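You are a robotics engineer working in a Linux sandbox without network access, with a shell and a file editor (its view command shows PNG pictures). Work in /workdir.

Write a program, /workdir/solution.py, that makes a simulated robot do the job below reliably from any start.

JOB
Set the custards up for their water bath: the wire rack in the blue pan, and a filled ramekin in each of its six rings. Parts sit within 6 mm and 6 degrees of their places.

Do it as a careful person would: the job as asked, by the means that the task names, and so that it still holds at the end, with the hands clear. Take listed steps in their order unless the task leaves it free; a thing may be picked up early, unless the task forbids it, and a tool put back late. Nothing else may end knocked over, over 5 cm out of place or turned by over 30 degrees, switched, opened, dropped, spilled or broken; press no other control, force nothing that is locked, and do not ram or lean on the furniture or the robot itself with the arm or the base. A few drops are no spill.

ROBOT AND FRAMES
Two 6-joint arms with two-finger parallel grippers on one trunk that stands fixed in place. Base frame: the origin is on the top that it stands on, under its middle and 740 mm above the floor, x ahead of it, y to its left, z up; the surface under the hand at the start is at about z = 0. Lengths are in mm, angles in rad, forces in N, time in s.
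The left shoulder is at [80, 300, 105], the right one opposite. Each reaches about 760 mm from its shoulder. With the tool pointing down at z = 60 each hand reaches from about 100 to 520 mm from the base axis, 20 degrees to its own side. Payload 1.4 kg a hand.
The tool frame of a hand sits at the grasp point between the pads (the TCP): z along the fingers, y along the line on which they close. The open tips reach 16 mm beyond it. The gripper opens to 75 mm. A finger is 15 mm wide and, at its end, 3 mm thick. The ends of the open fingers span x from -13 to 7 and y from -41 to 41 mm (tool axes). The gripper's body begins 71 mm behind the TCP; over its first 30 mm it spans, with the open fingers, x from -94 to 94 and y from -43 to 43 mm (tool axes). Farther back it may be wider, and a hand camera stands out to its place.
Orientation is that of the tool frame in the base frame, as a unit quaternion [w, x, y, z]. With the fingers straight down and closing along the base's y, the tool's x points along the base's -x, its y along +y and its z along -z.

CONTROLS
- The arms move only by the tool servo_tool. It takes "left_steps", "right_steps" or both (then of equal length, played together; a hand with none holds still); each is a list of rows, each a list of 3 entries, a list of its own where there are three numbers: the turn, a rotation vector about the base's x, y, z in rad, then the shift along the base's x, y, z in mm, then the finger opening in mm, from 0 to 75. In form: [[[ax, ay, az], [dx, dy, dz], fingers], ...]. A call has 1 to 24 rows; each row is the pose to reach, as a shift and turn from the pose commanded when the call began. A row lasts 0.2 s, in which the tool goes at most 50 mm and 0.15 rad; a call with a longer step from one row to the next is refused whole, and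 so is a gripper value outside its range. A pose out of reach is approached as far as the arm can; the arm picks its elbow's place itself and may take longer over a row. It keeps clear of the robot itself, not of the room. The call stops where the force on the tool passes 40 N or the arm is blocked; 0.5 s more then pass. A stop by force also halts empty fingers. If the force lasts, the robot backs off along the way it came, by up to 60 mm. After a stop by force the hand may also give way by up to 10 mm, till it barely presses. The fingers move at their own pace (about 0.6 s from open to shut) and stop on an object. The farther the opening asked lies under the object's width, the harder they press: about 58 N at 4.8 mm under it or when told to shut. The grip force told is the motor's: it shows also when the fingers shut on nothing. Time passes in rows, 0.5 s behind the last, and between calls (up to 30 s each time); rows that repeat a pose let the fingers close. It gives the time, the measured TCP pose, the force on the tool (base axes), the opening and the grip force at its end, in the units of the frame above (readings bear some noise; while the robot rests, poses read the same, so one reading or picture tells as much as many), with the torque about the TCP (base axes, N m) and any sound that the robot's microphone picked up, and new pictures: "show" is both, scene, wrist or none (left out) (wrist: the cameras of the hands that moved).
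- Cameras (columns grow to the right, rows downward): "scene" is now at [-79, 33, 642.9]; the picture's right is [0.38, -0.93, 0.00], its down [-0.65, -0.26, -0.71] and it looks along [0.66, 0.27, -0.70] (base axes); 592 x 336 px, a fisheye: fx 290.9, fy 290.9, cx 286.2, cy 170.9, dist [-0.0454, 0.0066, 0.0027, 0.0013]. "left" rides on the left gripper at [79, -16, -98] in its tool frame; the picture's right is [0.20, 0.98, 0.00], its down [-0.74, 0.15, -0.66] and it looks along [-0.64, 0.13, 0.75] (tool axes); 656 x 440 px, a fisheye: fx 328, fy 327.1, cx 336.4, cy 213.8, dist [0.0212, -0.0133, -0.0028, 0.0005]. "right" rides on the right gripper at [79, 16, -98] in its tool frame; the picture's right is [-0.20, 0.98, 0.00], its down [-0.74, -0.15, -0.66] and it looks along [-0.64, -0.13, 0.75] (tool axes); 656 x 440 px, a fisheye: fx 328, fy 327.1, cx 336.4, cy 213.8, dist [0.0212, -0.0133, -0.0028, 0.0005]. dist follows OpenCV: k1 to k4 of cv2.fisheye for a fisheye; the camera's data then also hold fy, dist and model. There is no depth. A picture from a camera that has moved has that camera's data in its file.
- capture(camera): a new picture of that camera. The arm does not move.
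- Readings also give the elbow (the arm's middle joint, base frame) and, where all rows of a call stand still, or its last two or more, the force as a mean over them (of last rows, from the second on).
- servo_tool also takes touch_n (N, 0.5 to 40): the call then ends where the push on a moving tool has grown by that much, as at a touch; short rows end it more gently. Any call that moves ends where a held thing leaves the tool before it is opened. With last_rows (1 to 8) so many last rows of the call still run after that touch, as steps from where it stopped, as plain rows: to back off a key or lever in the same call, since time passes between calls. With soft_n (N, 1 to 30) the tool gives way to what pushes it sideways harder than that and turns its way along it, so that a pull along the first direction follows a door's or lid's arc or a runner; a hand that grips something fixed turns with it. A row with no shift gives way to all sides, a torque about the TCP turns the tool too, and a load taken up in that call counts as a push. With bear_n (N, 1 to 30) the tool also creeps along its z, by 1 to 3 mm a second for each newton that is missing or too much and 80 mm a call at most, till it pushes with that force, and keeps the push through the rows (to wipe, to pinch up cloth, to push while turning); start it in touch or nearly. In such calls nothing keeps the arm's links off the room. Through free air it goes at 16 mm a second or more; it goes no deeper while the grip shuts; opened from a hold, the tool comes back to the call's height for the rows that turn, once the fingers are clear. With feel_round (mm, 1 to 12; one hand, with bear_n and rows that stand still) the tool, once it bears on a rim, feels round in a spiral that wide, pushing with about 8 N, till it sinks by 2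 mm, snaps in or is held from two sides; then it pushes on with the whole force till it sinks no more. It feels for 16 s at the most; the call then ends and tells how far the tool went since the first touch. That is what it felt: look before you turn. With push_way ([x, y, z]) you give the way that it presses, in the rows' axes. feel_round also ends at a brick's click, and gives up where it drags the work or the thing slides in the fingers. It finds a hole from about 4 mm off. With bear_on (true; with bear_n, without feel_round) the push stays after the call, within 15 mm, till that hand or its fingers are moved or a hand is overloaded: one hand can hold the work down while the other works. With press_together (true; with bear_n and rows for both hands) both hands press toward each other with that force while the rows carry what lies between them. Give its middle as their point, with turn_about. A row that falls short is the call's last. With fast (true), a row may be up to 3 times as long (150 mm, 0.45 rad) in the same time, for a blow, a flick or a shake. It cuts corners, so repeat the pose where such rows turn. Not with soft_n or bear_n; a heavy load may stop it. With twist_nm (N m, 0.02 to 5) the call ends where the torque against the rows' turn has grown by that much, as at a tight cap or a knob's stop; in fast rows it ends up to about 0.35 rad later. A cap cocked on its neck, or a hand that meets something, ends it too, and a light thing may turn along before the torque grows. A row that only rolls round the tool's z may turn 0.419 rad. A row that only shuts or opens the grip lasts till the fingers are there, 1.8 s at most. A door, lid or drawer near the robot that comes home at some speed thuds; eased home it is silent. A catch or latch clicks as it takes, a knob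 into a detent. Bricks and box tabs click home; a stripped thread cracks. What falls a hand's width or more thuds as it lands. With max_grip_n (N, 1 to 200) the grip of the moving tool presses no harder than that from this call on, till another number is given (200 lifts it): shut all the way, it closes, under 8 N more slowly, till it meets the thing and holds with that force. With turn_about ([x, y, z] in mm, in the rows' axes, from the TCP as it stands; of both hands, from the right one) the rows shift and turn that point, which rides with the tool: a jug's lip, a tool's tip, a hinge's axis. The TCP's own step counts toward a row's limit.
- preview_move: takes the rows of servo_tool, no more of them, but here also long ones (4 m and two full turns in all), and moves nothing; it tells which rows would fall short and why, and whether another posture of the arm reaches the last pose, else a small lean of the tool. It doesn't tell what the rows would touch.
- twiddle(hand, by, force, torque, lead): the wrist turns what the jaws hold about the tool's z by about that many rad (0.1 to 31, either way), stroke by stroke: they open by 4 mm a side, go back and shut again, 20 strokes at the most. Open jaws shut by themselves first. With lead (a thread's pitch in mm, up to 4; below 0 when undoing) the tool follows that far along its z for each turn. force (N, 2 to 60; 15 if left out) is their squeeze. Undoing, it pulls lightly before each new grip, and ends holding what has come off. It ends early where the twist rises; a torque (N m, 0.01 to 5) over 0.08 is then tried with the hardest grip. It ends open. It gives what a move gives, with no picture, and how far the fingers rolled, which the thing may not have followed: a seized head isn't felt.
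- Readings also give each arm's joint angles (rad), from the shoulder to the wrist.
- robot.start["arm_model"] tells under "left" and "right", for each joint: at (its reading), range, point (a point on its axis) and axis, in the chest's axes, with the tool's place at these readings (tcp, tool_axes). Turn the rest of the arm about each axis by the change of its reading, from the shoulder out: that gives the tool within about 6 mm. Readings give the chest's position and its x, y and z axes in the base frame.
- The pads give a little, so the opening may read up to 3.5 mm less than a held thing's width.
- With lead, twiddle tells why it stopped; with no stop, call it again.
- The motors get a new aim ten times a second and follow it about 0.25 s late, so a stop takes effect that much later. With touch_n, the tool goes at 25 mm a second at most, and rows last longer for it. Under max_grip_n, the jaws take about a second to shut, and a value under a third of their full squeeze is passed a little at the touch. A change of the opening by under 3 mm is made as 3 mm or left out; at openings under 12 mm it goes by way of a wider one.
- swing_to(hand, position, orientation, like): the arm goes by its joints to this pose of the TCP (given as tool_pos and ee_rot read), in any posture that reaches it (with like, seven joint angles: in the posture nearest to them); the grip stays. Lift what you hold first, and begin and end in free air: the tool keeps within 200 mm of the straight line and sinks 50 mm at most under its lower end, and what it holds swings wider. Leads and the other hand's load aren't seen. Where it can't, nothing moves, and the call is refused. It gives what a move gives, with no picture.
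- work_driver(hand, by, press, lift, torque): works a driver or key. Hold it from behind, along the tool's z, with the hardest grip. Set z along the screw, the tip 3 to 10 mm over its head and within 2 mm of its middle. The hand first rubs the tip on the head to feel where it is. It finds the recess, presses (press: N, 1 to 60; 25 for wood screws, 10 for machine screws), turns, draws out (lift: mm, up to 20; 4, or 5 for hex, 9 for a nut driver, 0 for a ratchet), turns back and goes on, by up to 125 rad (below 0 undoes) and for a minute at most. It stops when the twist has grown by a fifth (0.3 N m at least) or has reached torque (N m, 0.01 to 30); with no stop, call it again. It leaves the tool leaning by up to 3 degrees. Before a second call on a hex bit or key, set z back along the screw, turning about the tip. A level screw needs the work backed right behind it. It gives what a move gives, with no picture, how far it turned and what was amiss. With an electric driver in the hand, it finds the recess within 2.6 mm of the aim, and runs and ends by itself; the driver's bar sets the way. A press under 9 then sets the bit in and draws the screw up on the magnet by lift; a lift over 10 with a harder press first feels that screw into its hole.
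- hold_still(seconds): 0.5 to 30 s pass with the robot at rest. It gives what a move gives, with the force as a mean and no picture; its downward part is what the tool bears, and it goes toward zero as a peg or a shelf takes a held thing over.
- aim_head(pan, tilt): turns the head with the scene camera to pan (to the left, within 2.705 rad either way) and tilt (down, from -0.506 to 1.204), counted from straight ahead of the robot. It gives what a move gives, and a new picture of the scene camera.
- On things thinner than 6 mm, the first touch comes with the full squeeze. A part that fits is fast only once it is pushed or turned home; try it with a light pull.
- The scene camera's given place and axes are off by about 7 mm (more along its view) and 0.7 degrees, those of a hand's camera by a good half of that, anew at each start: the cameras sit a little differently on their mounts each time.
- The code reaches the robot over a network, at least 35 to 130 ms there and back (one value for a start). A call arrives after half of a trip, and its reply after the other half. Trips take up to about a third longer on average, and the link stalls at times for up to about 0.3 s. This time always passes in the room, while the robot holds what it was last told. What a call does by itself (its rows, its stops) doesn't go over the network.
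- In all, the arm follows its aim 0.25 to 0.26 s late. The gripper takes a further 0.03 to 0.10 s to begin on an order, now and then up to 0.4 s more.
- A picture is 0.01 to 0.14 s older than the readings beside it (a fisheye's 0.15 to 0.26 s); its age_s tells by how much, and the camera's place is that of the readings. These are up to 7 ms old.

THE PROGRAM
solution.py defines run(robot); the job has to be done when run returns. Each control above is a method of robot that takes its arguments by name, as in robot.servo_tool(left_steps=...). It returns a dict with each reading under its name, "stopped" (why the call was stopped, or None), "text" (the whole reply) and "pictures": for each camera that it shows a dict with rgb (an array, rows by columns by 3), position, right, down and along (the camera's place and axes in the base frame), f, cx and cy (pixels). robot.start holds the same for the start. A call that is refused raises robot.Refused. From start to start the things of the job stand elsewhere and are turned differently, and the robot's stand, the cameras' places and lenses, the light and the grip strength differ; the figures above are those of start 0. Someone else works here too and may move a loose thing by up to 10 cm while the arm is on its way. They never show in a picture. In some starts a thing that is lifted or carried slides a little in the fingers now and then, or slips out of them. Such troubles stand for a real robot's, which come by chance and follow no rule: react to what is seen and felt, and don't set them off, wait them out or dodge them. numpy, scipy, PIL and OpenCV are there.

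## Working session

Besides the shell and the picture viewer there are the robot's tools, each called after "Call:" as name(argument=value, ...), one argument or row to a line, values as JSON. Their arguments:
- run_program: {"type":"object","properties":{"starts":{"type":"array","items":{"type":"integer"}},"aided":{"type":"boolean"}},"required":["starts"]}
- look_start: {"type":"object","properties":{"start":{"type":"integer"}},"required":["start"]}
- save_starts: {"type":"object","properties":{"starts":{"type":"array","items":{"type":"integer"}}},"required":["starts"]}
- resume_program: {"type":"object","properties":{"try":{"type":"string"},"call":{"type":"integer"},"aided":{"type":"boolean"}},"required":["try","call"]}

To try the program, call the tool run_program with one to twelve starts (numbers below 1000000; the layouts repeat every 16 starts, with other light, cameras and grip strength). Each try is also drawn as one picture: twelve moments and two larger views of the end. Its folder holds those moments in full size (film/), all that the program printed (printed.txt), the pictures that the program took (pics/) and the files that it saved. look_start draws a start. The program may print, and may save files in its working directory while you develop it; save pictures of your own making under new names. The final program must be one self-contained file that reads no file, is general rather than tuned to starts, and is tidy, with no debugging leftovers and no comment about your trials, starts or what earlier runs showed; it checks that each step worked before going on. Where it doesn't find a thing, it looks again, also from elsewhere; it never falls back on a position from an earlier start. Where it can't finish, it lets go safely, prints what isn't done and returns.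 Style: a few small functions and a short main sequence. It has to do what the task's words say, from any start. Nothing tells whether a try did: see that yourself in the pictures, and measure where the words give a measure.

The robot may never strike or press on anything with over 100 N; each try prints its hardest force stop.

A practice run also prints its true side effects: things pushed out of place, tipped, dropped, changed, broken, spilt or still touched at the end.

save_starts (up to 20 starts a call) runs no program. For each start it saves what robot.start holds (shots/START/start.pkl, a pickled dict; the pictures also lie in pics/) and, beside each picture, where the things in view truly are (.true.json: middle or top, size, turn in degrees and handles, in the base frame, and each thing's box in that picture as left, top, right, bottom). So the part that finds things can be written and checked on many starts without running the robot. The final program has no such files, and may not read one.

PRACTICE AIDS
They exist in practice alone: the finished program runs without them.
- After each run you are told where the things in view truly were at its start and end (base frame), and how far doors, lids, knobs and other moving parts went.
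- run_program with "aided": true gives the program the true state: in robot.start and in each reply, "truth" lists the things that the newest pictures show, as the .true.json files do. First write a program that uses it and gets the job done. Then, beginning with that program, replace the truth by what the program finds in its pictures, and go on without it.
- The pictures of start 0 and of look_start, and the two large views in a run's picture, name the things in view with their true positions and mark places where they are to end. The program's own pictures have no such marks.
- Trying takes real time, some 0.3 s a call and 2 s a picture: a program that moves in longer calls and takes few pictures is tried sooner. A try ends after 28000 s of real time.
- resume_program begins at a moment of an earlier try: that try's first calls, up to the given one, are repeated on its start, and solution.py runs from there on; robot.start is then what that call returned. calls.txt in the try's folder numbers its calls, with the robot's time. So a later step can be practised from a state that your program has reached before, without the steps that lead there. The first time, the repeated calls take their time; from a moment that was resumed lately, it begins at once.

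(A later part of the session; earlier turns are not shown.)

```bash
cd /workdir; cat dev/measure2.py; sed -n 420,900p solution.py
```

```text
import numpy as np, sys
def rings(p):
    a=np.radians(p[2]); R=np.array([[np.cos(a),-np.sin(a)],[np.sin(a),np.cos(a)]])
    return np.array([(x,y) for x in (-108,0,108) for y in (-54,54)])@R.T+p[:2]
for line in sys.stdin:
    v=list(map(float,line.split()))
    if not v: continue
    pan,rack,cups=np.array(v[1:4]),np.array(v[4:7]),np.reshape(v[7:],(-1,2))
    d=np.linalg.norm(cups[:,None]-rings(rack),axis=2); e=np.linalg.norm(cups[:,None]-rings(pan),axis=2)
    print(int(v[0]),'rack off %.1f mm %d deg'%(np.hypot(*(pan-rack)[:2]),abs(pan[2]-rack[2])),'| rings filled',len(set(d.argmin(1))),'worst cup %.1f (vs pan-centred %.1f)'%(d.min(1).max(),e.min(1).max()))
        def misses(candidate):
            return ((view.pixels(apply(candidate, points)) - found) * normal).sum(axis=1)

        slope = np.array([misses(nudged(pose, 0.01 * e)) - misses(pose) for e in np.eye(6)]).T / 0.01
        for _ in range(5):
            miss = misses(pose)
            trust = np.sqrt(weight / (1 + (3 * miss / reach) ** 2))
            rows = np.vstack([slope * trust[:, None], stiffness])
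            wanted = -np.r_[miss * trust, stiffness @ step_between(guess, pose)]
            pose = nudged(pose, np.linalg.lstsq(rows, wanted, rcond=None)[0])
    good = np.minimum(2 * weight, 1) * (np.abs(misses(pose)) < 1.5)
    return Fit(pose, good.sum() / max(len(good), 1), good.sum())


def merit(found):
    return found.count * found.match ** 2


def best_fit(view, outline, guesses, slack, spread=10.0):
    return max((fit(view, outline, guess, slack, spread) for guess in guesses), key=merit, default=Fit(np.eye(4), 0.0, 0))


# ---------------------------------------------------------------- searching pictures

def wire_distance(x, y):
    rings = [np.abs(np.hypot(x - ring[0], y - ring[1]) - RING_R) for ring in RINGS]
    return np.min(rings + [np.abs(box_distance(x, y, HANDLE_X, 102))], axis=0)


def thin_lines(view):
    plain = np.log(cv2.medianBlur(view.rgb, 15).astype(np.float32) + 12)
    return np.minimum(np.linalg.norm(view.tone - plain, axis=2), 0.3)


def blue_patches(view):
    return np.maximum(view.blue, np.percentile(view.blue[view.clear > 0], 50))


def creamy_patches(view):
    return np.maximum(view.creamy, np.percentile(view.creamy[view.clear > 0], 70))


# Seen from above at the height level, a thing's shade is higher where shape(x, y) is below zero
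# than in a band around that. size bounds it; yaws are the turns to try; a turn by period leaves it alike.
Thing = namedtuple("Thing", "name outline shade shape band level size yaws period may_tilt")
PAN = Thing("pan", pan_outline, blue_patches,
            lambda x, y: np.abs(box_distance(x, y, PAN_X, PAN_Y) + 15) - 15, 25, 45, 235, range(-180, 0, 6), 180, False)
RACK = Thing("rack", rack_outline, thin_lines,
             lambda x, y: wire_distance(x, y) - 4, 8, RING_Z, 200, range(-90, 90, 3), 180, True)
RAMEKIN = Thing("ramekin", ramekin_outline, creamy_patches,
                lambda x, y: np.hypot(x, y) - 30, 20, -CUSTARD_DEPTH, 54, [0], 0.01, True)
TIPPED = Thing("tipped ramekin", tipped_outline, lambda view: view.bright,
               lambda x, y: np.hypot(x, y) - 38, 20, 0, 60, [0], 0.01, True)


def candidates(view, thing, centre, radius, count):
    """The level poses within radius of the centre that look most like the thing."""
    cell = 3.0
    span, reach = (np.arange(-(r // cell), r // cell + 1) * cell for r in (radius + thing.size, thing.size))
    x, y = np.meshgrid(span, span)
    ground = centre + np.dstack([x, y, np.full_like(x, thing.level)])
    pixels = view.pixels(ground)
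    valid = np.float32(read(view.clear, pixels, cv2.INTER_NEAREST) * (unit(view.eye - ground)[..., 2] > 0.25))
    shade = read(thing.shade(view), pixels) * valid

    def mean_under(mask):
        kernel = np.float32(mask / mask.sum())
        cover = cv2.filter2D(valid, -1, kernel)
        return cv2.filter2D(shade, -1, kernel) / np.maximum(cover, 0.01), np.maximum(cover, 0)

    scores = []
    for yaw in thing.yaws:
        local = np.dstack(np.meshgrid(reach, reach)) @ turn(UP * yaw)[:2, :2]
        distance = thing.shape(local[..., 0], local[..., 1])
        inner, inner_cover = mean_under(distance < 0)
        outer, outer_cover = mean_under((distance >= 0) & (distance < thing.band))
        scores.append((inner - outer) * np.sqrt(np.minimum(inner_cover, outer_cover)))
    score, yaws, poses = np.array(scores) * (np.hypot(x, y) < radius), np.array(thing.yaws), []
    while len(poses) < count and score.max() > 0:
        k, i, j = np.unravel_index(np.argmax(score), score.shape)
        poses.append(level_pose(centre + [x[i, j], y[i, j], 0], yaws[k]))
        score[np.abs(yaws - yaws[k]) < 15] *= np.hypot(x - x[i, j], y - y[i, j]) > 45
    return poses


def leanings(pose):
    return [nudged(pose, np.r_[x, y, 0, 0, 0, 0]) for x, y in ((0, 0), (11, 0), (-11, 0), (0, 11), (0, -11))]


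def around_guess(pose, distance):
    return [shift([x, y, 0]) @ pose for x, y in product((0, -distance, distance), repeat=2)]


def locate(view, thing, guess, radius=40, slack=CLOSE):
    """The pose of a thing last known at the guess; if it is not there, it is sought within the radius."""
    found = max((fit(view, thing.outline, guess, slack, spread) for spread in (3, 10)), key=merit)
    if found.match < 0.8:
        near = [facing(pose, heading_of(guess), thing.period) for pose in candidates(view, thing, guess[:3, 3], radius, 5)]
        if thing.may_tilt:
            other = best_fit(view, thing.outline, near + leanings(guess), LOOSE)
        else:
            other = best_fit(view, thing.outline, near, LEVEL)
        if other.match > found.match + 0.1 and other.count > found.count:
            found = other
    if found.match < 0.55 or found.count < 30:
        raise Trouble(f"cannot see the {thing.name}")
    return guess @ facing(inverse(guess) @ found.pose, 0, thing.period)


def shows_custard(view, cup):
    border = fit(view, custard_outline, cup, FIXED, 1)
    return border.match > 0.55 and border.count > 14


def ramekins_in(view, centre, radius, tries, slack):
    """The poses of the ramekins that the picture shows within the radius of the centre."""
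    cups = []
    for guess in candidates(view, RAMEKIN, np.r_[centre[:2], CUP_H + 5], radius, tries):
        found = fit(view, ramekin_outline, guess, slack)
        if 0.25 < found.match < 0.9:
            found = best_fit(view, ramekin_outline, leanings(guess) + around_guess(guess, 9)[1:], slack)
        new = found.match > 0.78 and found.count > 55 and all(gap(found.pose, cup) > 60 for cup in cups)
        if new and shows_custard(view, found.pose):
            cups.append(found.pose)
    return cups


def tipped_ramekin(view, middles):
    """The best fit of a ramekin that leans or lies in any direction with its middle at one of these poses."""
    guesses = [middle @ turn(tilt * axis) @ shift(UP * CUP_H / 2)
               for middle, tilt, axis in product(middles, (45, 82), circle(1, 0, 12)[0])]
    found = best_fit(view, tipped_outline, guesses, LOOSE)
    return found


# ---------------------------------------------------------------- the arms

JOINTS = [0, 1, 3, 4, 5, 6]
POINTING_DOWN = turn([0, 180, 0])
TRAVEL_Z = 150.0
MM_PER_DEGREE = np.array([3, 3, 3, 1, 1, 1])

# A thing seen in the tool frame, the true height of its origin if known, and whether
# it is the thing of the sighting before.
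Sighting = namedtuple("Sighting", "joints pose height again")


class Arm:
    """One arm, its camera, and a running estimate of how far its joints' readings are off."""

    def __init__(self, robot, side):
        self.robot, self.side, self.reading = robot, side, robot.start
        model, chest = robot.start["arm_model"][side], robot.start["chest position"]
        self.rest, self.limits = (np.degrees(model[key])[JOINTS] for key in ("at", "range"))
        self.axes = unit(np.array(model["axis"])[JOINTS])
        self.points = np.array(model["point"])[JOINTS] + chest
        self.rest_tool = frame(np.add(model["tcp"], chest), model["tool_axes"])
        self.base = shift(self.points[0] * [1, 1, 0])
        self.errors = np.zeros(9)
        self.sightings = []
        self.opening = min(self.width, 75.0)
        self.cruise = TRAVEL_Z   # height at which the empty hand travels
        self.held = np.eye(4)    # pose of what the hand holds, in the tool frame
        self.trail = []          # poses that it was taken to since it was grasped
        self.mount = self.measure_mount(robot.start["pictures"][side])

    @property
    def joints(self):
        return np.degrees(self.reading[self.side + "_joint angles"])[JOINTS]

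    @property
    def width(self):
        return self.reading[self.side + "_grip_width"]

    @property
    def holds(self):
        return self.opening == 0 and self.width > 1.5

    @property
    def tool(self):
        return self.true_tool(self.joints, self.errors)

    @property
    def load(self):
        """The pose of what the hand holds; of the tool, if it holds nothing."""
        return self.tool @ self.held

    def bearing_to(self, pose):
        return bearing(pose[:3, 3] - self.base[:3, 3])

    def chain(self, joints):
        """The tool's pose at these joint angles, and how it changes with each of them."""
        pose, points, axes = np.eye(4), [], []
        for point, axis, angle in zip(self.points, self.axes, joints - self.rest):
            points.append(apply(pose, point))
            axes.append(pose[:3, :3] @ axis)
            link = turn(axis * angle)
            link[:3, 3] = point - link[:3, :3] @ point
            pose = pose @ link
        pose = pose @ self.rest_tool
        return pose, np.hstack([axes, np.radians(np.cross(axes, pose[:3, 3] - points))]).T

    def true_tool(self, joints, errors):
        return shift(errors[6:]) @ self.chain(joints + errors[:6])[0]

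    def solve(self, pose, joints=None, margin=0.5):
        """Joint readings that bring the tool to the pose or near it, and the miss that is left."""
        if joints is None:
            joints = self.rest + np.eye(6)[0] * self.axes[0, 2] * self.bearing_to(pose)
        low, high = self.limits[:, 0] + margin, self.limits[:, 1] - margin
        for _ in range(25):
            reached, slope = self.chain(joints + self.errors[:6])
            miss = step_between(shift(self.errors[6:]) @ reached, pose) * MM_PER_DEGREE
            if np.linalg.norm(miss) < 0.05:
                break
            slope, damping = slope * MM_PER_DEGREE[:, None], 0.01 + 0.02 * np.linalg.norm(miss)
            for _ in range(2):
                step = np.linalg.solve(slope.T @ slope + damping * np.eye(6), slope.T @ miss)
                slope[:, np.where(step < 0, joints <= low, joints >= high)] = 0
            joints = np.clip(joints + step * min(1, 30 / (np.abs(step).max() + 1e-9)), low, high)
        return joints, np.linalg.norm(miss)

    def reaches(self, pose):
        """Whether the arm takes the pose with ease; the straighter its elbow, the less its wrist bends."""
        joints, miss = self.solve(pose, margin=3.0)
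        return miss < 0.5 and joints[3] + self.errors[3] < min(70 + 0.28 * joints[2], 88)

    def has_room(self, *poses):
        """Whether the tool gets to these poses, one after the other, without the arm meeting the robot itself."""
        return "would meet" not in self.robot.preview_move(**self.rows(step_between(self.tool, p) for p in poses))["text"]

    def measure_mount(self, picture):
        """The camera's pose in the tool frame, from where its picture shows the fingers."""
        view = View(picture)
        guesses = [shift(along * view.pose[:3, 2]) @ self.tool for along in (-12, -4, 4, 12)]
        fingers = best_fit(view, lambda eye: finger_outline(self.width), guesses, (0.3, 0.3, 15, 15), 4)
        return inverse(fingers.pose if fingers.match > 0.5 else self.tool) @ view.pose

    def look(self):
        """A picture from the hand, taken once the arm has come to rest."""
        self.reading = self.robot.hold_still(seconds=0.5)
        view = View(self.robot.capture(camera=self.side)["pictures"][self.side], self.tool @ self.mount)
        hide_fingers(view, self.tool, self.width)
        return view

    def learn(self, pose, height, again):
        """Refine the joints' errors from a level thing just seen; gives its corrected pose."""
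        seen = inverse(self.tool) @ pose
        self.sightings.append(Sighting(self.joints, seen, height, again))

        def misfit(errors):
            poses = [self.true_tool(s.joints, errors) @ s.pose for s in self.sightings]
            terms = [errors[:6] / [1.5, 1.5, 1.5, 3, 3, 3],
                     (self.true_tool(self.rest, errors) - self.rest_tool)[:3, 3] / 5]
            for s, now, before in zip(self.sightings, poses, poses[:1] + poses):
                terms.append(np.arcsinh(np.r_[np.degrees(now[:2, 2]) / 0.6, (now[2, 3] - s.height) / 2]))
                if s.again:
                    terms.append(np.arcsinh(step_between(before, now)[2:5] / [0.6, 2.5, 2.5]))
            return np.concatenate(terms)

        self.errors = least_squares(misfit, self.errors, max_nfev=30).x
        return self.tool @ seen

    def rows(self, steps):
        return {self.side + "_steps": [[np.radians(step[:3]).tolist(), step[3:].tolist(), self.opening] for step in steps]}

    def send(self, steps):
        self.reading = self.robot.servo_tool(**self.rows(steps))
        if self.reading["stopped"]:
            raise Trouble(self.reading["stopped"])

    def play(self, path):
        """Drive through these joint readings, a row each; if the hand stays far behind, stop pressing."""
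        poses = [self.chain(joints)[0] for joints in [self.joints, *path]]
        for first in range(0, len(path), 24):
            self.send([step_between(poses[first], pose) for pose in poses[first + 1:first + 25]])
        lag = step_between(poses[-1], self.chain(self.joints)[0])
        behind = np.linalg.norm(lag[3:] * [1, 1, 0.5])
        if behind > 14:
            self.send([lag * share for share in eased(np.linalg.norm(lag * MM_PER_DEGREE) / 15)])
        if behind > 28:
            raise Trouble("the hand is held up")

    def move(self, pose, pace=25.0):
        """Take the load straight to the pose, by at most pace mm a row."""
        start = self.load
        self.trail.append(start)
        step = step_between(start, pose)
        length = max(np.linalg.norm(step[3:]), np.linalg.norm(step[:3]) * 6)
        path = [self.joints]
        for share in eased(length / pace):
            path.append(self.solve(nudged(start, step * share) @ inverse(self.held), path[-1])[0])
        self.play(path[1:])

    def settle(self, pose, pace=15.0, within=2.0):
        """Move to the pose, then take up what the soft joints leave over; gives the step that is still missing."""
        self.move(pose, pace)
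        pushed = np.zeros(6)
        for _ in range(3):
            miss = step_between(self.load, pose)
            pushed += 0.7 * miss
            if np.linalg.norm(miss * [2, 2, 2, 1, 1, 1]) < within or np.hypot(*pushed[3:5]) > 10 or pushed[5] < -12:
                break
            self.move(nudged(self.load, 0.7 * miss))
        return step_between(self.load, pose)

    def swing(self, pose):
        """Take the tool to the pose by turning the joints evenly; with a load, at half the speed."""
        start, end = self.joints, self.solve(pose)[0]
        probe = [self.chain(joints)[0] for joints in np.linspace(start, end, 9)]
        steps = np.array([step_between(a, b) for a, b in zip(probe, probe[1:])])
        rows = 8 * max(np.linalg.norm(steps[:, :3], axis=1).max() / 7.5, np.linalg.norm(steps[:, 3:], axis=1).max() / 44)
        self.play([start + (end - start) * share for share in eased(rows * (1 + self.holds))])

    def set_fingers(self, opening):
        self.opening, self.held, self.trail = opening, np.eye(4), []
        self.play([self.joints] * 4)


def eased(rows):
    """Shares of a way, a row each, that start and end gently and never step over 1 / rows."""
    count = int(np.ceil(rows)) + 2
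    steps = np.minimum(np.minimum(np.arange(count), np.arange(count)[::-1]) + 1, 3.0)
    return np.r_[np.cumsum(steps) / steps.sum(), 1.0]


# ---------------------------------------------------------------- moving about

WARY_Z = 175.0                   # of the empty hand while the rack may lie propped on the pan's rim
RIM_Z = 95.0, 132.0, 158.0       # of a carried ramekin: over the board, over the others, over the rack's handles
RACK_Z = 80.0                    # of the carried rack's feet
LYING_Z = 45.0                   # of the middle of a ramekin that has tipped over
APART = 250.0                    # between the middles of rack and pan when the one is clear of the other
END_BIAS = 2.0                   # by which the pan seems farther off when it is seen by its far end
CRAMPED, EASY_REACH, FAR_REACH = 135.0, 460.0, 620.0   # distances of a ramekin from an arm's base
RING_OPENING, WALL_OPENING, WIDE_OPENING = 46.0, 22.0, 68.0


def hand_pose(position, heading, lean):
    """The tool pointing down, its fingers leaning towards the heading."""
    return level_pose(position, heading) @ turn([0, -lean, 0]) @ POINTING_DOWN


def around(arm, heading, radius, height=0.0):
    return arm.base @ turn(UP * heading) @ shift([radius, 0, height])


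def rise(arm, height=None):
    """Take the tool straight up, leaning it outwards as far as the reach demands."""
    climb = (height or arm.cruise) - arm.tool[2, 3]
    if climb > 10:
        above = shift(UP * climb) @ arm.tool
        across = turn(UP * arm.bearing_to(above))[:3, 1]
        poses = [nudged(above, np.r_[-lean * across, 0, 0, 0]) for lean in range(0, 45, 4)]
        arm.move(next(filter(arm.reaches, poses), above), 30)


def park(arm):
    heading = 45 if arm.side == "left" else -30
    pose = hand_pose(around(arm, heading, 260, arm.cruise)[:3, 3], heading, 15)
    if gap(arm.tool, pose) > 15:
        rise(arm)
        arm.swing(pose)


def vantage(arm, target, swivel, back, height):
    """A tool pose from which the camera sees the target, the hand turned by about swivel from the arm's direction."""
    for z, farther, extra, lean in product((height, min(height, 135)), (0, 70, 140), (0, 40, -40, 70, -70), range(5, 50, 5)):
        heading = arm.bearing_to(target) + swivel + extra
        spot = level_pose(target[:3, 3], heading) @ shift([-back - farther - 2 * lean, 0, 0])
        spot = around(arm, arm.bearing_to(spot), max(gap(spot, arm.base), 175), z)
        pose = hand_pose(spot[:3, 3], heading, lean)
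        right, down, ahead = apply(inverse(pose @ arm.mount), target[:3, 3])
        if abs(right) < 0.7 * ahead and down > -0.45 * ahead and arm.reaches(pose):
            return pose
    raise Trouble("a thing lies out of reach")


def look_down_on(arm, target, swivel=0, back=20, height=None):
    pose = vantage(arm, target, swivel, back, height or arm.cruise)
    rise(arm)
    arm.swing(pose)
    return arm.look()


def grasp(arm, thing, pose, grip, opening, approach=(0, 0, 40)):
    """Bring the open fingers by way of the approach to the grip, both in the thing's frame, and shut them."""
    arm.set_fingers(opening)
    for share, pace in ((1, 25), (0.1, 12)):
        arm.move(pose @ shift(np.multiply(approach, share)) @ grip, pace)
        seen = locate(arm.look(), thing, pose, 0.7 * thing.size)
        if gap(seen, pose) > 25:
            raise Trouble(f"the {thing.name} has been moved")
        pose = seen
    if np.linalg.norm(arm.settle(pose @ grip)[3:]) > 6:
        raise Trouble(f"the hand cannot get at the {thing.name}")
    arm.set_fingers(0)
    if not arm.holds:
        raise Trouble(f"the fingers missed the {thing.name}")
    arm.held = inverse(arm.tool) @ pose


def carry(arm, thing, pose, pace=25.0, within=np.inf):
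    """Take what the hand holds to the pose and see how it sits in the fingers; gives the picture."""
    arm.settle(pose, pace, within)
    view = arm.look()
    if not arm.holds:
        raise Trouble(f"the {thing.name} slipped out of the fingers")
    arm.held = inverse(arm.tool) @ locate(view, thing, arm.load)
    return view


def lower(arm, pose):
    """Ease the load down to the pose or till it rests, which the arm shows by lagging; gives the height left."""
    over, lag = arm.load[2, 3] - pose[2, 3], 0.0
    while over > 0.5 and lag < 10:
        step = min(max(over / 2, 5), 10)
        arm.move(shift(UP * (over - step)) @ pose)
        over, before = arm.load[2, 3] - pose[2, 3], over
        lag += step - (before - over)
    return over


def let_go(arm, opening):
    arm.set_fingers(opening)
    arm.move(shift(UP * 30) @ arm.tool, 12)
    rise(arm)


def free_hand(arm):
    """Put back what the hand still holds, along the way it came, and lift the hand clear."""
    if arm.holds:
        origin, *way = arm.trail or [arm.load]
        for pose in reversed(way):
            if gap(pose, arm.load) > 10 or pose[2, 3] > arm.load[2, 3] + 10:
                arm.move(pose, 20)
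        lower(arm, shift(UP * -10) @ origin)
        let_go(arm, arm.width + 18)
    arm.held = np.eye(4)
    rise(arm)


# ---------------------------------------------------------------- what is known of the table

class Job:
    def __init__(self, robot):
        self.robot, self.left, self.right = robot, Arm(robot, "left"), Arm(robot, "right")
        self.pan = self.rack = None
        self.setbacks = 0     # in the step at hand
        self.drift = np.array([0, -1.3])   # of the rack from its aim, in its axes, as it is set down
        self.filled = set()   # numbers of the rings that hold a ramekin
        self.loose = []       # poses of the other ramekins
        self.spot = None      # where a ramekin can be stood for the time being

    @property
    def swerve(self):
        """By how much a look is turned, so that it comes from another side after a setback."""
        return (0, -25, 25)[self.setbacks % 3]

    def bath(self, *rings):
        """The rack as it looks in the pan, with the ramekins set so far and perhaps others in these rings."""
        return RACK._replace(outline=partial(bath_outline, self.filled.union(rings)), may_tilt=False)

    def seat(self, ring):
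        return self.rack @ shift(RINGS[ring] + UP * SEAT_Z)

    def find_bath(self, view, *rings):
        self.rack = locate(view, self.bath(*rings), self.rack, 130)
        self.pan = shift(UP * -PAN_FLOOR) @ self.rack

    def clearance(self, points):
        """Least distance from the points to the pan, the handles, the leaflet, the ramekins and the robot."""
        x, y, z = apply(inverse(self.pan), points).T
        gaps = [np.maximum(np.abs(box_distance(x, y, PAN_X, PAN_Y) + 3.5) - 3.5, z - PAN_H),
                np.maximum(box_distance(np.abs(x) - HANDLE_X, y, 6.5, 36), z - HANDLE_Z - 10),
                np.maximum(PAN_Y + 15 + 0.4 * z - y, np.abs(x) - 225)]
        posts = [(cup, RIM_R) for cup in self.loose + [self.seat(ring) for ring in self.filled]]
        posts += [(foot @ shift(UP * 300), 70) for foot in (self.left.base, self.right.base, np.eye(4))]
        for post, radius in posts:
            x, y, z = apply(inverse(post), points).T
            gaps.append(np.maximum(np.hypot(x, y) - radius, z))
```

```bash
cd /workdir; python3 dev/measure2.py <<E
50003 370 217 -89 372 216 -89 319 324 318 214 322 106 426 325 426 216 428 107
50004 389 224 -90 390 225 -90 337 334 445 117 336 117 445 332 443 224 336 224
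50005 391 242 -89 393 242 -89 449 134 340 242 341 132 445 350 447 244 336 349
50006 391 218 -90 393 219 -90 447 110 339 218 339 111 446 327 447 220 339 326
50007 329 200 -87 328 198 -87 388 92 275 196 281 88 377 308 382 201 270 303
50008 372 227 -89 371 227 -89 428 119 317 228 320 117 424 335 425 228 316 335
50009 386 235 -86 387 234 -86 328 337 334 229 342 121 435 346 443 237 450 128
50010 373 244 -95 372 244 -95 417 131 328 357 310 141 436 348 427 241 320 249
50011 338 166 -88 336 165 -89 390 165 282 164 284 56 388 273 395 58 279 272
50012 374 209 -90 372 210 -90 319 320 319 210 318 102 426 317 427 208 426 101
50013 368 230 -90 367 228 -90 423 230 312 336 312 121 421 337 420 120 311 227
50014 376 243 -89 377 243 -89 320 349 323 242 434 136 429 351 430 245 325 134
E
cat runs/066_start50014/printed.txt; ls runs/066_start50014; grep -n -i -E "stopped|limit|left the tool" runs/066_start50014/calls.txt | head; sed -n 900,1346p solution.py
```

```text
50003 rack off 2.2 mm 0 deg | rings filled 6 worst cup 3.0 (vs pan-centred 4.9)
50004 rack off 1.4 mm 0 deg | rings filled 6 worst cup 1.4 (vs pan-centred 2.8)
50005 rack off 2.0 mm 0 deg | rings filled 6 worst cup 1.4 (vs pan-centred 3.1)
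50006 rack off 2.2 mm 0 deg | rings filled 6 worst cup 1.0 (vs pan-centred 2.8)
50007 rack off 2.2 mm 0 deg | rings filled 6 worst cup 1.6 (vs pan-centred 3.0)
50008 rack off 1.0 mm 0 deg | rings filled 6 worst cup 1.9 (vs pan-centred 2.2)
50009 rack off 1.4 mm 0 deg | rings filled 6 worst cup 2.6 (vs pan-centred 4.0)
50010 rack off 1.0 mm 0 deg | rings filled 6 worst cup 2.1 (vs pan-centred 1.7)
50011 rack off 2.2 mm 1 deg | rings filled 6 worst cup 3.1 (vs pan-centred 3.8)
50012 rack off 2.2 mm 0 deg | rings filled 6 worst cup 2.2 (vs pan-centred 3.2)
50013 rack off 2.2 mm 0 deg | rings filled 6 worst cup 2.8 (vs pan-centred 4.2)
50014 rack off 1.0 mm 0 deg | rings filled 6 worst cup 1.5 (vs pan-centred 2.1)
Setback: stopped in row 7 (left hand): the held thing left the tool; the commanded pose is now the measured one
Setback: the hand cannot get at the ramekin
Setback: stopped in row 3 (right hand): the force on the tool passed its limit at 40 N (the readings are from after the stop); the commanded pose is now the measured one
The rack and all six ramekins are set.
calls.txt
film
film.png
pics
printed.txt
solution.py
            gaps.append(np.maximum(np.hypot(x, y) - radius, z))
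        return np.min(gaps)


def stand_clear(job):
    park(job.left)
    park(job.right)


def table_views(job):
    """Pictures of the table: from the head with the arms out of the way, then from the hands."""
    stand_clear(job)
    for pan, tilt in ((0.0, 0.9), (-0.5, 0.9), (0.55, 0.85), (0.0, 1.15)):
        yield View(job.robot.aim_head(pan=pan, tilt=tilt)["pictures"]["scene"])
    for arm, inwards in ((job.left, -1), (job.right, 1)):
        for heading, radius in product((-20, 20, 60), (400, 220)):
            yield look_down_on(arm, around(arm, inwards * heading, radius))
        park(arm)


def look_into_pan(job):
    return look_down_on(job.left, job.pan, heading_of(job.pan) + 90 - job.left.bearing_to(job.pan), 45)


def find_pan(job):
    for view in table_views(job):
        found = best_fit(view, pan_outline, candidates(view, PAN, np.array([350.0, 150, 0]), 350, 5), (1, 5, 20, 8))
        if found.match > 0.7 and found.count > 110:
            return levelled(facing(found.pose, -90, 180), 0)
    raise Trouble("cannot find the pan")


def sight_pan(job):
    """Find the pan with the hand's camera; if it is clear, also its far end from the posture that sets the rack in."""
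    job.pan = locate(look_into_pan(job), PAN, job.pan, 130, LEVEL)
    if gap(job.rack, job.pan) > APART:
        end = job.pan @ shift([PAN_X, -30, 0])
        view = look_down_on(job.left, end, heading_of(end) - job.left.bearing_to(end), 25, 90)
        job.pan = locate(view, PAN, job.pan, 130, (0.5, 1, 6, 2)) @ shift([-END_BIAS, 0, 0])


def find_rack(job):
    """Seek the rack on the table and, as it may have fallen there, on the pan's rim."""
    arm = job.left
    spots = [around(arm, *place) for place in ((40, 400), (10, 270), (70, 400), (5, 400), (-30, 400), (-60, 400))]
    for spot in spots if job.rack is None else [job.rack] + spots:
        for _ in range(2):   # what is only glimpsed gets a second look
            view = look_down_on(arm, spot)
            guesses = [pose for z in (0, 22, 45) for pose in candidates(view, RACK, np.r_[spot[:2, 3], z], 200, 5)]
            found = best_fit(view, rack_outline, guesses, LOOSE)
            found = best_fit(view, rack_outline, leanings(found.pose), LOOSE)
            if found.match > 0.7 and found.count > 200:
                return found.pose
            if found.match < 0.55:
                break
            spot = found.pose
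    raise Trouble("cannot find the rack")


def calibrate(arm, thing, pose, height):
    """Learn the arm's errors from several views of a level thing; gives the thing's pose."""
    for count, (swivel, aside) in enumerate(((25, 50), (0, -60), (-35, 10))):
        target = level_pose(pose[:3, 3], arm.bearing_to(pose)) @ shift([0, aside, 0])
        view = look_down_on(arm, target, swivel, 40)
        guesses = [view.pose @ turn([x, y, 0]) @ inverse(view.pose) @ pose for x, y in product((0, -4, 4, -8, 8), repeat=2)]
        seen = locate(view, thing, best_fit(view, thing.outline, guesses, LOOSE).pose, 60, LOOSE)
        pose = arm.learn(seen, height, count > 0)
    return pose


def fallen_ramekins(job, view):
    """The pose of a ramekin that lies tipped over on the bare table, in a list, if the picture shows one."""
    def on_bare_table(middle):
        x, y = (inverse(job.pan) @ middle)[:2, 3]
        off_pan_and_leaflet = min(box_distance(x, y, PAN_X, PAN_Y), box_distance(x, y - 300, 260, 200)) > 0
        return off_pan_and_leaflet and all(gap(middle, cup) > 60 for cup in job.loose)

    found = tipped_ramekin(view, filter(on_bare_table, candidates(view, TIPPED, np.array([300.0, 50, LYING_Z]), 380, 24)))
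    return [found.pose] if found.match > 0.75 and found.count > 75 else []


def find_ramekins(job):
    """Note the ramekins that are not in their rings: a fallen one first, then the nearest to the left arm."""
    seats = [job.seat(ring) for ring in job.filled]
    for view in table_views(job):
        cups = ramekins_in(view, np.array([350.0, 50]), 480, 20, AFAR)
        job.loose = sorted((cup for cup in cups if all(gap(cup, seat) > 50 for seat in seats)),
                           key=partial(gap, job.left.base))
        if job.setbacks and len(job.loose + seats) < 6:
            job.loose[:0] = fallen_ramekins(job, view)
        if job.loose:
            job.spot = free_spot(job, view)
            return
    raise Trouble("cannot find another ramekin")


def free_spot(job, view):
    """A plain, free patch of the table that both arms reach with ease."""
    colour, handy = cv2.blur(view.blue, (5, 5)), shift([170, 10, 0])

    def cost(spot):
        disc = apply(spot, np.vstack([circle(radius, UP, 16)[0] for radius in (30, 60)]))
        return (gap(spot, handy) + 400 * np.ptp(read(colour, view.pixels(disc)[None]))
                + 5 * max(0, 90 - job.clearance(spot[None, :3, 3])))

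    return shift(UP * CUP_H) @ min((shift([x, y, 0]) for x in range(140, 330, 15) for y in range(-110, 140, 15)), key=cost)


# ---------------------------------------------------------------- the rack

def ring_pinch(lean):
    """Fingers inside the two middle rings, both edges of each finger on the wire."""
    return hand_pose(UP * RING_Z, 0, lean) @ shift([7.5, 0, 4.5])


def pick_rack(job):
    arm, sighted = job.left, job.rack
    seen = locate(look_down_on(arm, sighted), RACK, sighted, 130, LOOSE)
    seen = facing(seen, arm.bearing_to(seen) - 25 if gap(seen, job.pan) > APART else -90, 180)
    for height, rack, lean in product((RACK_Z, 50, 25), (seen, seen @ turn(UP * 180)), (8, 12, 16, 21, 2, 26)):
        if all(arm.reaches(stop @ ring_pinch(lean)) for stop in (rack, rack @ shift(UP * 40), levelled(rack, height))):
            break
    else:
        raise Trouble("the rack is out of reach")
    grasp(arm, RACK, rack, ring_pinch(lean), RING_OPENING)
    if gap(sighted, job.pan) < 30:
        # Seen together with the pan, and now again from this posture, the rack shows how far the two views differ.
        job.pan = shift(arm.load[:3, 3] - sighted[:3, 3]) @ job.pan
    carry(arm, RACK, levelled(arm.load, height), 15)


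def set_in_pan(job):
    arm, rack = job.left, job.left.load
    if abs(heading_of(rack) - heading_of(job.pan)) > 20:
        # The rack is turned well short of the leaflet; the wrist allows the last of the turn only near the pan.
        aside = job.pan @ shift([-125, -55, RACK_Z])
        spot = shift([min(rack[0, 3], aside[0, 3]), rack[1, 3], RACK_Z])
        turned = max(heading_of(aside), arm.bearing_to(spot) - 100)
        for heading in (heading_of(rack), (heading_of(rack) + turned) / 2):
            arm.move(spot @ turn(UP * heading))
        carry(arm, RACK, spot @ turn(UP * turned))
        carry(arm, RACK, aside)
    carry(arm, RACK, levelled(job.pan, RACK_Z))
    view = carry(arm, RACK, levelled(job.pan, job.pan[2, 3] + 62), 12, 2)
    hide_rack(view, arm.load)
    pan = fit(view, pan_outline, job.pan, (0.7, 2, 4, 2), 6)
    if pan.match < 0.6 or gap(pan.pose, job.pan) > 10:
        raise Trouble("the pan is not where it was seen")
    place = levelled(pan.pose, pan.pose[2, 3] + PAN_FLOOR) @ shift([*-job.drift, 0])
    arm.settle(shift(UP * 28) @ place, 10, 1.5)
    if lower(arm, shift(UP * -2) @ place) > 12:
        raise Trouble("the rack has caught on the pan's rim")
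    job.rack = arm.load
    let_go(arm, RING_OPENING)


def rack_in_place(job, just_set=False):
    """Whether the rack lies flat in the middle of the pan."""
    view = look_into_pan(job)
    job.rack = facing(locate(view, job.bath()._replace(may_tilt=True), job.rack, 130), heading_of(job.pan), 180)
    pan = best_fit(view, pan_outline, around_guess(job.rack @ shift(UP * -PAN_FLOOR), 4), FLAT, 5)
    miss = inverse(pan.pose) @ job.rack
    if pan.match < 0.7 or tilt_of(job.rack) > 3.5 or job.rack[2, 3] > PAN_H / 2:
        return False
    if just_set:
        job.drift += miss[:2, 3] * [0.4, 0.75]
    worst = max(gap(miss @ shift(ring), shift(ring)) for ring in RINGS)
    return worst < min(3.6 + 0.7 * (job.setbacks // 2), 5)


def set_rack(job):
    job.left.cruise = WARY_Z
    job.pan = find_pan(job)
    job.rack = find_rack(job)
    if not job.left.sightings:
        job.rack = calibrate(job.left, RACK, job.rack, 0)
    if gap(job.rack, job.pan) > 30 or not rack_in_place(job):
        sight_pan(job)
        pick_rack(job)
        set_in_pan(job)
        if not rack_in_place(job, just_set=True):
            raise Trouble("the rack does not sit in the middle of the pan")
    job.left.cruise = TRAVEL_Z
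    job.rack = calibrate(job.left, job.bath(), job.rack, PAN_FLOOR)


# ---------------------------------------------------------------- the ramekins

def leeway(job, tool, opening=WALL_OPENING):
    """How far the fingers and the gripper's body stay off the board and everything else at this tool pose."""
    edges = [(7, 2.5, 16), (8, 7, -12), (8.5, 18, -40)], [(-5, 2.5, 16), (-24, 7, -10), (-46, 18, -42)]
    fingers = [finger_points(polyline(edge, 8)[0], side, opening) for side in (-1, 1) for edge in edges]
    points = apply(tool, np.vstack(fingers + list(product((-48, 14, 55, 94), (-40, 0, 40), (-75, -100)))))
    return min(job.clearance(points), points[:, 2].min() - 10)


def wall_pinch(side, lean):
    """Fingers flat on the wall at the ramekin's left or right side, their tips above the custard."""
    wall = shift([0, side * (RIM_R - 2.6), -4.5]) @ turn([-side * TAPER, 0, 0])
    return wall @ hand_pose([0, 0, 0], 0, lean) @ shift([1.5, 0, -11])


def waypoint(arm, cup):
    """The place near a ramekin's at which the arm moves freely."""
    return around(arm, np.clip(arm.bearing_to(cup), -60, 60), np.clip(gap(cup, arm.base) - 90, 260, 380))


def carry_height(job, start, end):
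    """The least height at which a ramekin passes clear of everything from the one place to the other."""
    foot = np.vstack([circle(RIM_R + 12, [x, y, -CUP_H], 16)[0] for x, y in np.linspace(start[:2, 3], end[:2, 3], 20)])
    heights = RIM_Z if len(job.loose) + len(job.filled) >= 5 else RIM_Z[1:]   # an unseen one may stand anywhere
    return next((z for z in heights if job.clearance(foot + UP * z) > 20), RIM_Z[-1])


def lift_for(job, arm, pose):
    """Lift the ramekin as high as its way to the pose demands; gives the pose at that height."""
    height = carry_height(job, arm.load, pose)
    if height > arm.load[2, 3] + 5:
        arm.move(levelled(arm.load, height + 3), 15)
    return levelled(pose, height)


def best_posture(job, arm, cup, grip, preview=False):
    """The cost of working on a ramekin at this pose with this grip, and its frame turned to suit best."""
    options, height = [], carry_height(job, cup, waypoint(arm, cup))
    for swivel in range(-90, 91, 15):
        pose = facing(cup, arm.bearing_to(cup) + swivel)
        options.append((abs(swivel) / 8 + 3 * max(0, 12 - leeway(job, pose @ grip)), pose))
    for cost, pose in sorted(options, key=lambda option: option[0]):
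        stops = [stop @ grip for stop in (levelled(pose, height), pose @ shift(UP * 40), pose)]
        if all(map(arm.reaches, stops)) and (not preview or arm.has_room(*stops[1:])):
            return cost, pose
    return np.inf, cup


def best_pinch(job, arm, cup, goal):
    """The grip that suits both the ramekin and its goal best, and the ramekin's frame for it.

    After a setback, the two sides of the ramekin are favoured by turns.
    """
    best, shunned = (np.inf, None, None), (-1) ** job.setbacks
    for lean, side in product(range(12, 50, 5), (-1, 1)):
        grip, cost = wall_pinch(side, lean), lean + (side == shunned) * 5 * job.setbacks
        if cost < best[0]:
            cost += best_posture(job, arm, goal, grip)[0]
        if cost < best[0]:
            extra, pose = best_posture(job, arm, cup, grip, preview=True)
            best = min(best, (cost + extra, grip, pose), key=lambda option: option[0])
    if best[1] is None:
        raise Trouble("a ramekin is out of reach")
    return best[1:]


def sight_tipped(job, arm, place):
    """The pose of a ramekin that leans or lies near this place, from the side that shows most of it."""
    middle = levelled(place @ shift(UP * -CUP_H / 2), LYING_Z)
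    views = (look_down_on(arm, middle, swivel + job.swerve) for swivel in (-45, 0, 45))
    found = max((tipped_ramekin(view, around_guess(middle, 15)) for view in views), key=merit)
    return found.pose if merit(found) > 55 else None


def sight_ramekin(job, arm, guess):
    """The pose of the loose ramekin near the guess, seen from close by; its neighbours are noted too."""
    seats = [job.seat(ring) for ring in job.filled]
    seen = ramekins_in(look_down_on(arm, guess), guess[:3, 3], 170, 8, LOOSE)
    seen = [cup for cup in seen if all(gap(cup, seat) > 40 for seat in seats)]
    cup = min((cup for cup in seen if gap(cup, guess) < 60 and tilt_of(cup) < 25), key=partial(gap, guess), default=None)
    if cup is None and job.setbacks:
        cup = sight_tipped(job, arm, guess)
    if cup is None:
        raise Trouble("a ramekin is not where it was seen")
    seen = [other for other in seen if other is not cup and (tilt_of(cup) < 25 or gap(other, cup) > 55)]
    job.loose = seen + [other for other in job.loose if all(gap(other, known) > 55 for known in seen + [cup, guess])]
    return cup


def first_workable(job, arm, grips, approach):
    """The first of these pairs of a ramekin's pose and a grip that the open hand can get to."""
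    for pose, grip in grips:
        stops = pose @ shift(approach) @ grip, pose @ grip
        if all(leeway(job, stop, WIDE_OPENING) > 3 and arm.reaches(stop) for stop in stops) and arm.has_room(*stops):
            return pose, grip
    return None, None


def stand_up(job, arm, cup):
    """Take a lying ramekin between foot and rim, and let it rock upright on the free spot; gives whether there was room."""
    approach, edge = (60, 0, 0), shift([-FOOT_R, 0, -CUP_H])
    spins = sorted((cup @ turn(UP * spin) for spin in range(0, 360, 10)), key=lambda pose: -pose[2, 0])[:9]
    grips = [shift(UP * -CUP_H / 2) @ turn([0, cant - 90, 0]) @ turn(UP * roll) @ shift([12, 0, -back])
             for cant, back, roll in product((0, -10, 10), (14, 30), (-90, 90))]
    cup, grip = first_workable(job, arm, product(spins, grips), approach)
    if cup is None:
        return False
    grasp(arm, TIPPED, cup, grip, WIDE_OPENING, approach)
    grip, arm.held = inverse(arm.held), np.eye(4)
    rise(arm, WARY_Z)
    on_edge = [facing(job.spot, arm.bearing_to(job.spot) + 180 + swivel) @ edge @ turn([0, -40, 0]) @ inverse(edge)
               for swivel in (30, -30, 60, -60, 0)]
    above = hand_pose(job.spot[:3, 3] + UP * 125, arm.bearing_to(job.spot), 25)
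    arm.swing(above)
    rest, _ = first_workable(job, arm, [(shift(UP * 10) @ pose, grip) for pose in on_edge], approach)
    if rest is None:
        raise Trouble("there is no room to stand a ramekin up")
    arm.move(shift(UP * 90) @ rest @ grip, 20)
    arm.settle(shift(UP * 12) @ rest @ grip, 15)
    lower(arm, shift(UP * -18) @ rest @ grip)
    arm.set_fingers(WIDE_OPENING)
    arm.move(arm.tool @ shift(UP * -60), 8)
    rise(arm, WARY_Z)
    arm.move(above, 20)
    return True


def pick_ramekin(job, arm, cup, goal):
    """Take up the loose ramekin nearest to that pose, with a grip that also suits the goal."""
    cup = sight_ramekin(job, arm, cup)
    if tilt_of(cup) > 55 and stand_up(job, arm, cup):
        raise Trouble("a ramekin had tipped over and was stood up")
    grip, cup = best_pinch(job, arm, cup, goal)
    grasp(arm, RAMEKIN, cup, grip, WALL_OPENING + 6)
    carry(arm, RAMEKIN, shift(UP * 25) @ cup, 8)
    carry(arm, RAMEKIN, lift_for(job, arm, waypoint(arm, cup)), 20)


def set_on_table(job, arm, spot):
    spot = best_posture(job, arm, spot, inverse(arm.held))[1]
    arm.move(lift_for(job, arm, waypoint(arm, spot)))
    carry(arm, RAMEKIN, lift_for(job, arm, spot), 20)
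    carry(arm, RAMEKIN, shift(UP * 22) @ spot, 15)
    if lower(arm, shift(UP * -8) @ spot) > 22:
        raise Trouble("something is in the way of setting a ramekin down")
    cup = arm.load
    let_go(arm, WALL_OPENING)
    return cup


def sight_ring(job, pose, pace, within=np.inf):
    """Carry the ramekin to the pose, and find the rack anew in the same picture."""
    view = carry(job.left, RAMEKIN, pose, pace, within)
    hide_ramekin(view, job.left.load)
    job.find_bath(view)


def set_in_ring(job, ring):
    arm = job.left
    sight_ring(job, lift_for(job, arm, waypoint(arm, job.seat(ring))), 25)
    seat = best_posture(job, arm, job.seat(ring), inverse(arm.held))[1]
    sight_ring(job, lift_for(job, arm, seat), 20, 3)
    for _ in range(3):
        for height in (45, 27):
            sight_ring(job, shift(UP * height) @ facing(job.seat(ring), heading_of(seat)), 12, 2)
        seat = facing(job.seat(ring), heading_of(seat))
        arm.settle(shift(UP * 24) @ seat, within=1.5)
        over = lower(arm, shift(UP * -2) @ seat)
        if over < 12:
            return let_go(arm, WALL_OPENING)
    raise Trouble("a ramekin has caught on its ring")


def inspect_ring(job, ring):
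    """Note whether a ramekin sits right in the ring; if something else is in the ring's way, gives its pose."""
    job.filled.discard(ring)
    view = look_down_on(job.left, job.seat(ring), job.swerve, 10)
    job.find_bath(view, ring)
    seat = job.seat(ring)
    cup = fit(view, partial(ramekin_outline, in_ring=True), seat, CLOSE, 4)
    placed = inverse(seat) @ cup.pose
    if cup.match > 0.7 and tilt_of(placed) < 5 and np.hypot(*placed[:2, 3]) < 6 and abs(placed[2, 3]) < 6:
        job.filled.add(ring)
        return None
    for cup in ramekins_in(view, seat[:3, 3], 100, 5, LOOSE):
        if gap(cup, seat) < 85:
            return cup
    bare = fit(view, partial(empty_ring_outline, ring, job.filled), job.rack, FIXED, 1)
    return None if bare.match > 0.55 and bare.count > 12 else seat


def arm_for(job, cup):
    """The arm that takes a loose ramekin with less strain; after some setbacks, the other one if it may reach."""
    def strain(arm):
        reach = gap(cup, arm.base)
        if reach < CRAMPED:
            return FAR_REACH - 50
        return 0 if arm is job.left and reach < EASY_REACH and cup[0, 3] > 120 else reach

    first, second = sorted((job.left, job.right), key=strain)
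    return second if job.setbacks % 4 == 3 and strain(second) < FAR_REACH else first


def fetch_ramekin(job):
    """The pose of a ramekin that the left arm can take; one that is too far is first brought nearer."""
    find_ramekins(job)
    if len(job.loose) + len(job.filled) < 6 and job.setbacks < 8:   # one that fell into the pan is hard to see from afar
        for ring in sorted(set(range(6)) - job.filled):
            astray = inspect_ring(job, ring)
            if astray is not None:
                return astray
    cup = job.loose[job.setbacks // 3 % len(job.loose)]
    arm = arm_for(job, cup)
    if arm is job.right or gap(cup, arm.base) > EASY_REACH:
        stand_clear(job)
        if not arm.sightings and job.setbacks < 2:
            calibrate(arm, job.bath(), job.rack, PAN_FLOOR)
        pick_ramekin(job, arm, cup, job.spot)
        cup = set_on_table(job, arm, job.spot)
    park(job.right)
    return cup


def fill_ring(job, ring):
    park(job.right)
    astray = inspect_ring(job, ring)
    if ring not in job.filled:
        cup = fetch_ramekin(job) if astray is None else astray
        pick_ramekin(job, job.left, cup, job.seat(ring))
        set_in_ring(job, ring)
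        inspect_ring(job, ring)
    if ring not in job.filled:
        raise Trouble(f"the ramekin does not sit right in ring {ring + 1}")


# ---------------------------------------------------------------- the job

def persist(job, step, *arguments):
    """Try a step till it works, freeing the hands after each setback; gives whether it did."""
    for job.setbacks in range(12):
        try:
            for arm in (job.left, job.right):
                free_hand(arm)
            step(job, *arguments)
            return True
        except (Trouble, job.robot.Refused) as trouble:
            print("Setback:", trouble)
    return False


def run(robot):
    job = Job(robot)
    if persist(job, set_rack):
        for ring in list(range(6)) * 2:   # the second round checks each ring once more
            persist(job, fill_ring, ring)
        empty = [ring + 1 for ring in range(6) if ring not in job.filled]
        print(f"Not done: no ramekin sits in rings {empty}." if empty else "The rack and all six ramekins are set.")
    else:
        print("Not done: the rack is not in the pan, and no ramekin is set.")
    persist(job, stand_clear)
```

View /workdir/runs/066_start50014/film.png

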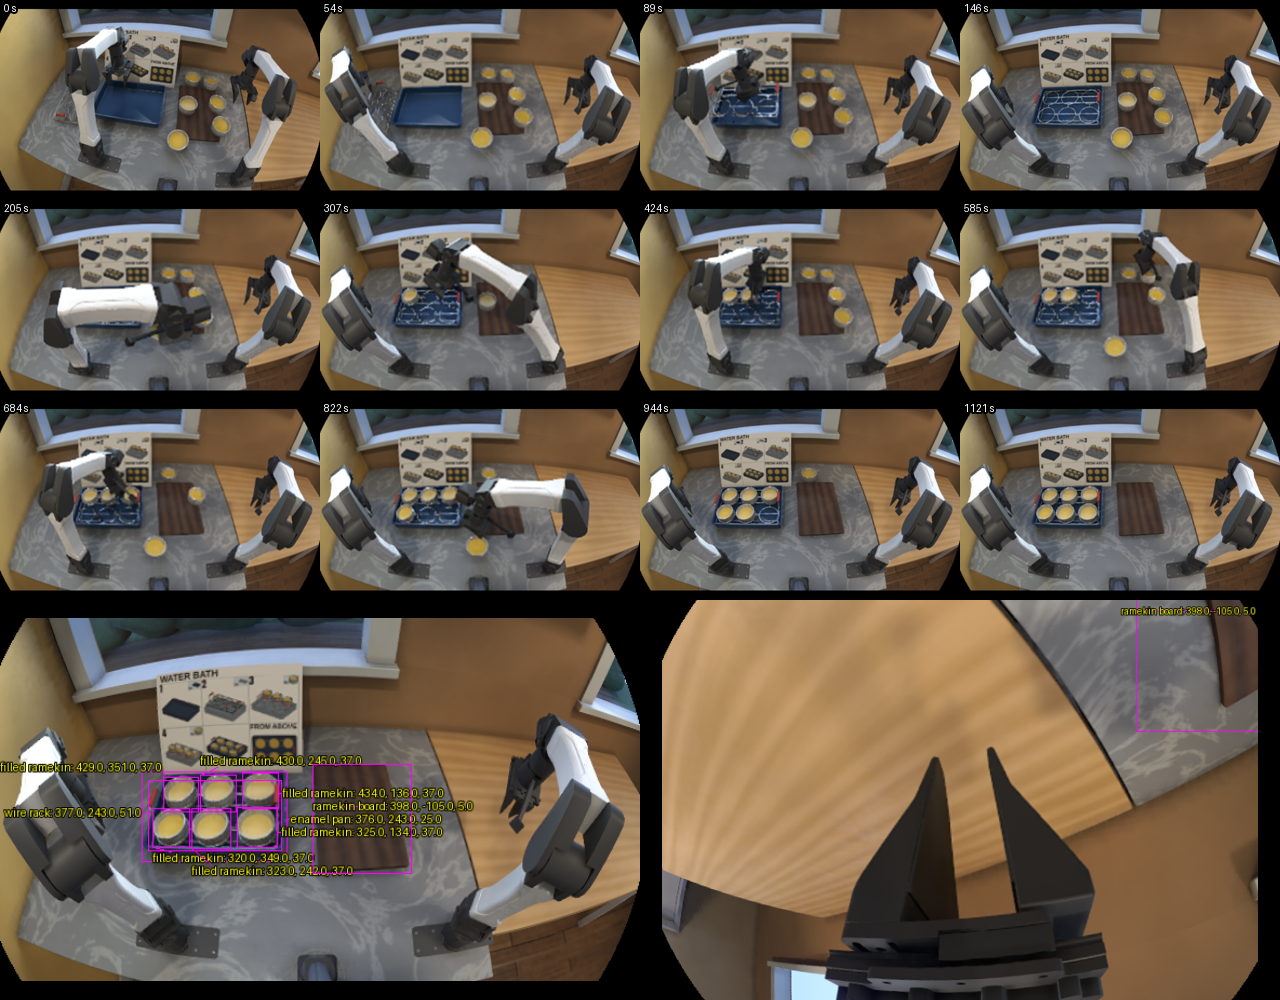

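```bash
cd /workdir/runs/066_start50014; head -3 calls.txt | cut -c1-300; grep -n -i -E "stop|force" calls.txt | head | cut -c1-300; ls pics | wc -l; ls pics | tail -5; awk '{print}' calls.txt | sed -n 300,420p | cut -c1-140
```

```text
1 1.7 s servo_tool
2 3.1 s servo_tool
3 4.5 s servo_tool
334
767_left.png
770_left.json
770_left.png
773_left.json
773_left.png
300 486.1 s servo_tool
301 487.6 s servo_tool
302 489.6 s servo_tool
303 490.7 s hold_still
304 490.8 s capture
305 493.0 s servo_tool
306 494.4 s servo_tool
307 495.5 s hold_still
308 495.6 s capture
309 498.9 s servo_tool
310 501.0 s servo_tool
311 502.1 s hold_still
312 502.2 s capture
313 504.3 s servo_tool
314 505.3 s hold_still
315 505.4 s capture
316 506.9 s servo_tool
317 508.2 s servo_tool
318 509.6 s servo_tool
319 511.0 s servo_tool
320 512.4 s servo_tool
321 514.0 s servo_tool
322 515.8 s servo_tool
323 517.6 s servo_tool
324 521.6 s servo_tool
325 526.0 s servo_tool
326 527.1 s hold_still
327 527.1 s capture
328 528.3 s preview_move
329 528.4 s preview_move
330 528.6 s preview_move
331 530.1 s servo_tool
332 532.1 s servo_tool
333 533.2 s hold_still
334 533.3 s capture
335 535.4 s servo_tool
336 536.4 s hold_still
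337 536.5 s capture
338 538.0 s servo_tool
339 539.6 s servo_tool
340 541.7 s servo_tool
341 543.5 s servo_tool
342 546.1 s servo_tool
343 547.2 s hold_still
344 547.3 s capture
345 553.0 s servo_tool
346 554.1 s aim_head
347 568.4 s servo_tool
348 569.5 s hold_still
349 569.6 s capture
350 570.8 s preview_move
351 570.9 s preview_move
352 572.3 s servo_tool
353 574.5 s servo_tool
354 575.6 s hold_still
355 575.6 s capture
356 577.5 s servo_tool
357 578.6 s hold_still
358 578.7 s capture
359 580.1 s servo_tool
360 581.5 s servo_tool
361 583.1 s servo_tool
362 584.9 s servo_tool
363 586.0 s hold_still
364 586.0 s capture
365 588.5 s servo_tool
366 591.3 s servo_tool
367 592.4 s hold_still
368 592.5 s capture
369 596.2 s servo_tool
370 600.6 s servo_tool
371 601.6 s hold_still
372 601.7 s capture
373 604.0 s servo_tool
374 605.0 s hold_still
375 605.1 s capture
376 606.6 s servo_tool
377 608.0 s servo_tool
378 609.3 s servo_tool
379 610.7 s servo_tool
380 612.3 s servo_tool
381 614.1 s servo_tool
382 615.9 s servo_tool
383 621.2 s servo_tool
384 625.4 s servo_tool
385 626.5 s hold_still
386 626.5 s capture
387 629.4 s preview_move
388 629.5 s preview_move
389 629.5 s preview_move
390 631.1 s servo_tool
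391 633.3 s servo_tool
392 634.4 s hold_still
393 634.5 s capture
394 636.6 s servo_tool
395 637.6 s hold_still
396 637.7 s capture
397 639.2 s servo_tool
398 640.8 s servo_tool
399 642.8 s servo_tool
400 643.8 s hold_still
401 643.9 s capture
402 646.2 s servo_tool
403 648.6 s servo_tool
404 649.6 s hold_still
405 649.7 s capture
406 651.4 s servo_tool
407 654.4 s servo_tool
408 655.4 s hold_still
409 655.5 s capture
410 660.7 s servo_tool
411 662.1 s servo_tool
412 663.2 s hold_still
413 663.3 s capture
414 665.6 s servo_tool
415 667.0 s servo_tool
416 668.1 s hold_still
417 668.2 s capture
418 670.0 s servo_tool
419 671.4 s servo_tool
420 672.5 s hold_still
```

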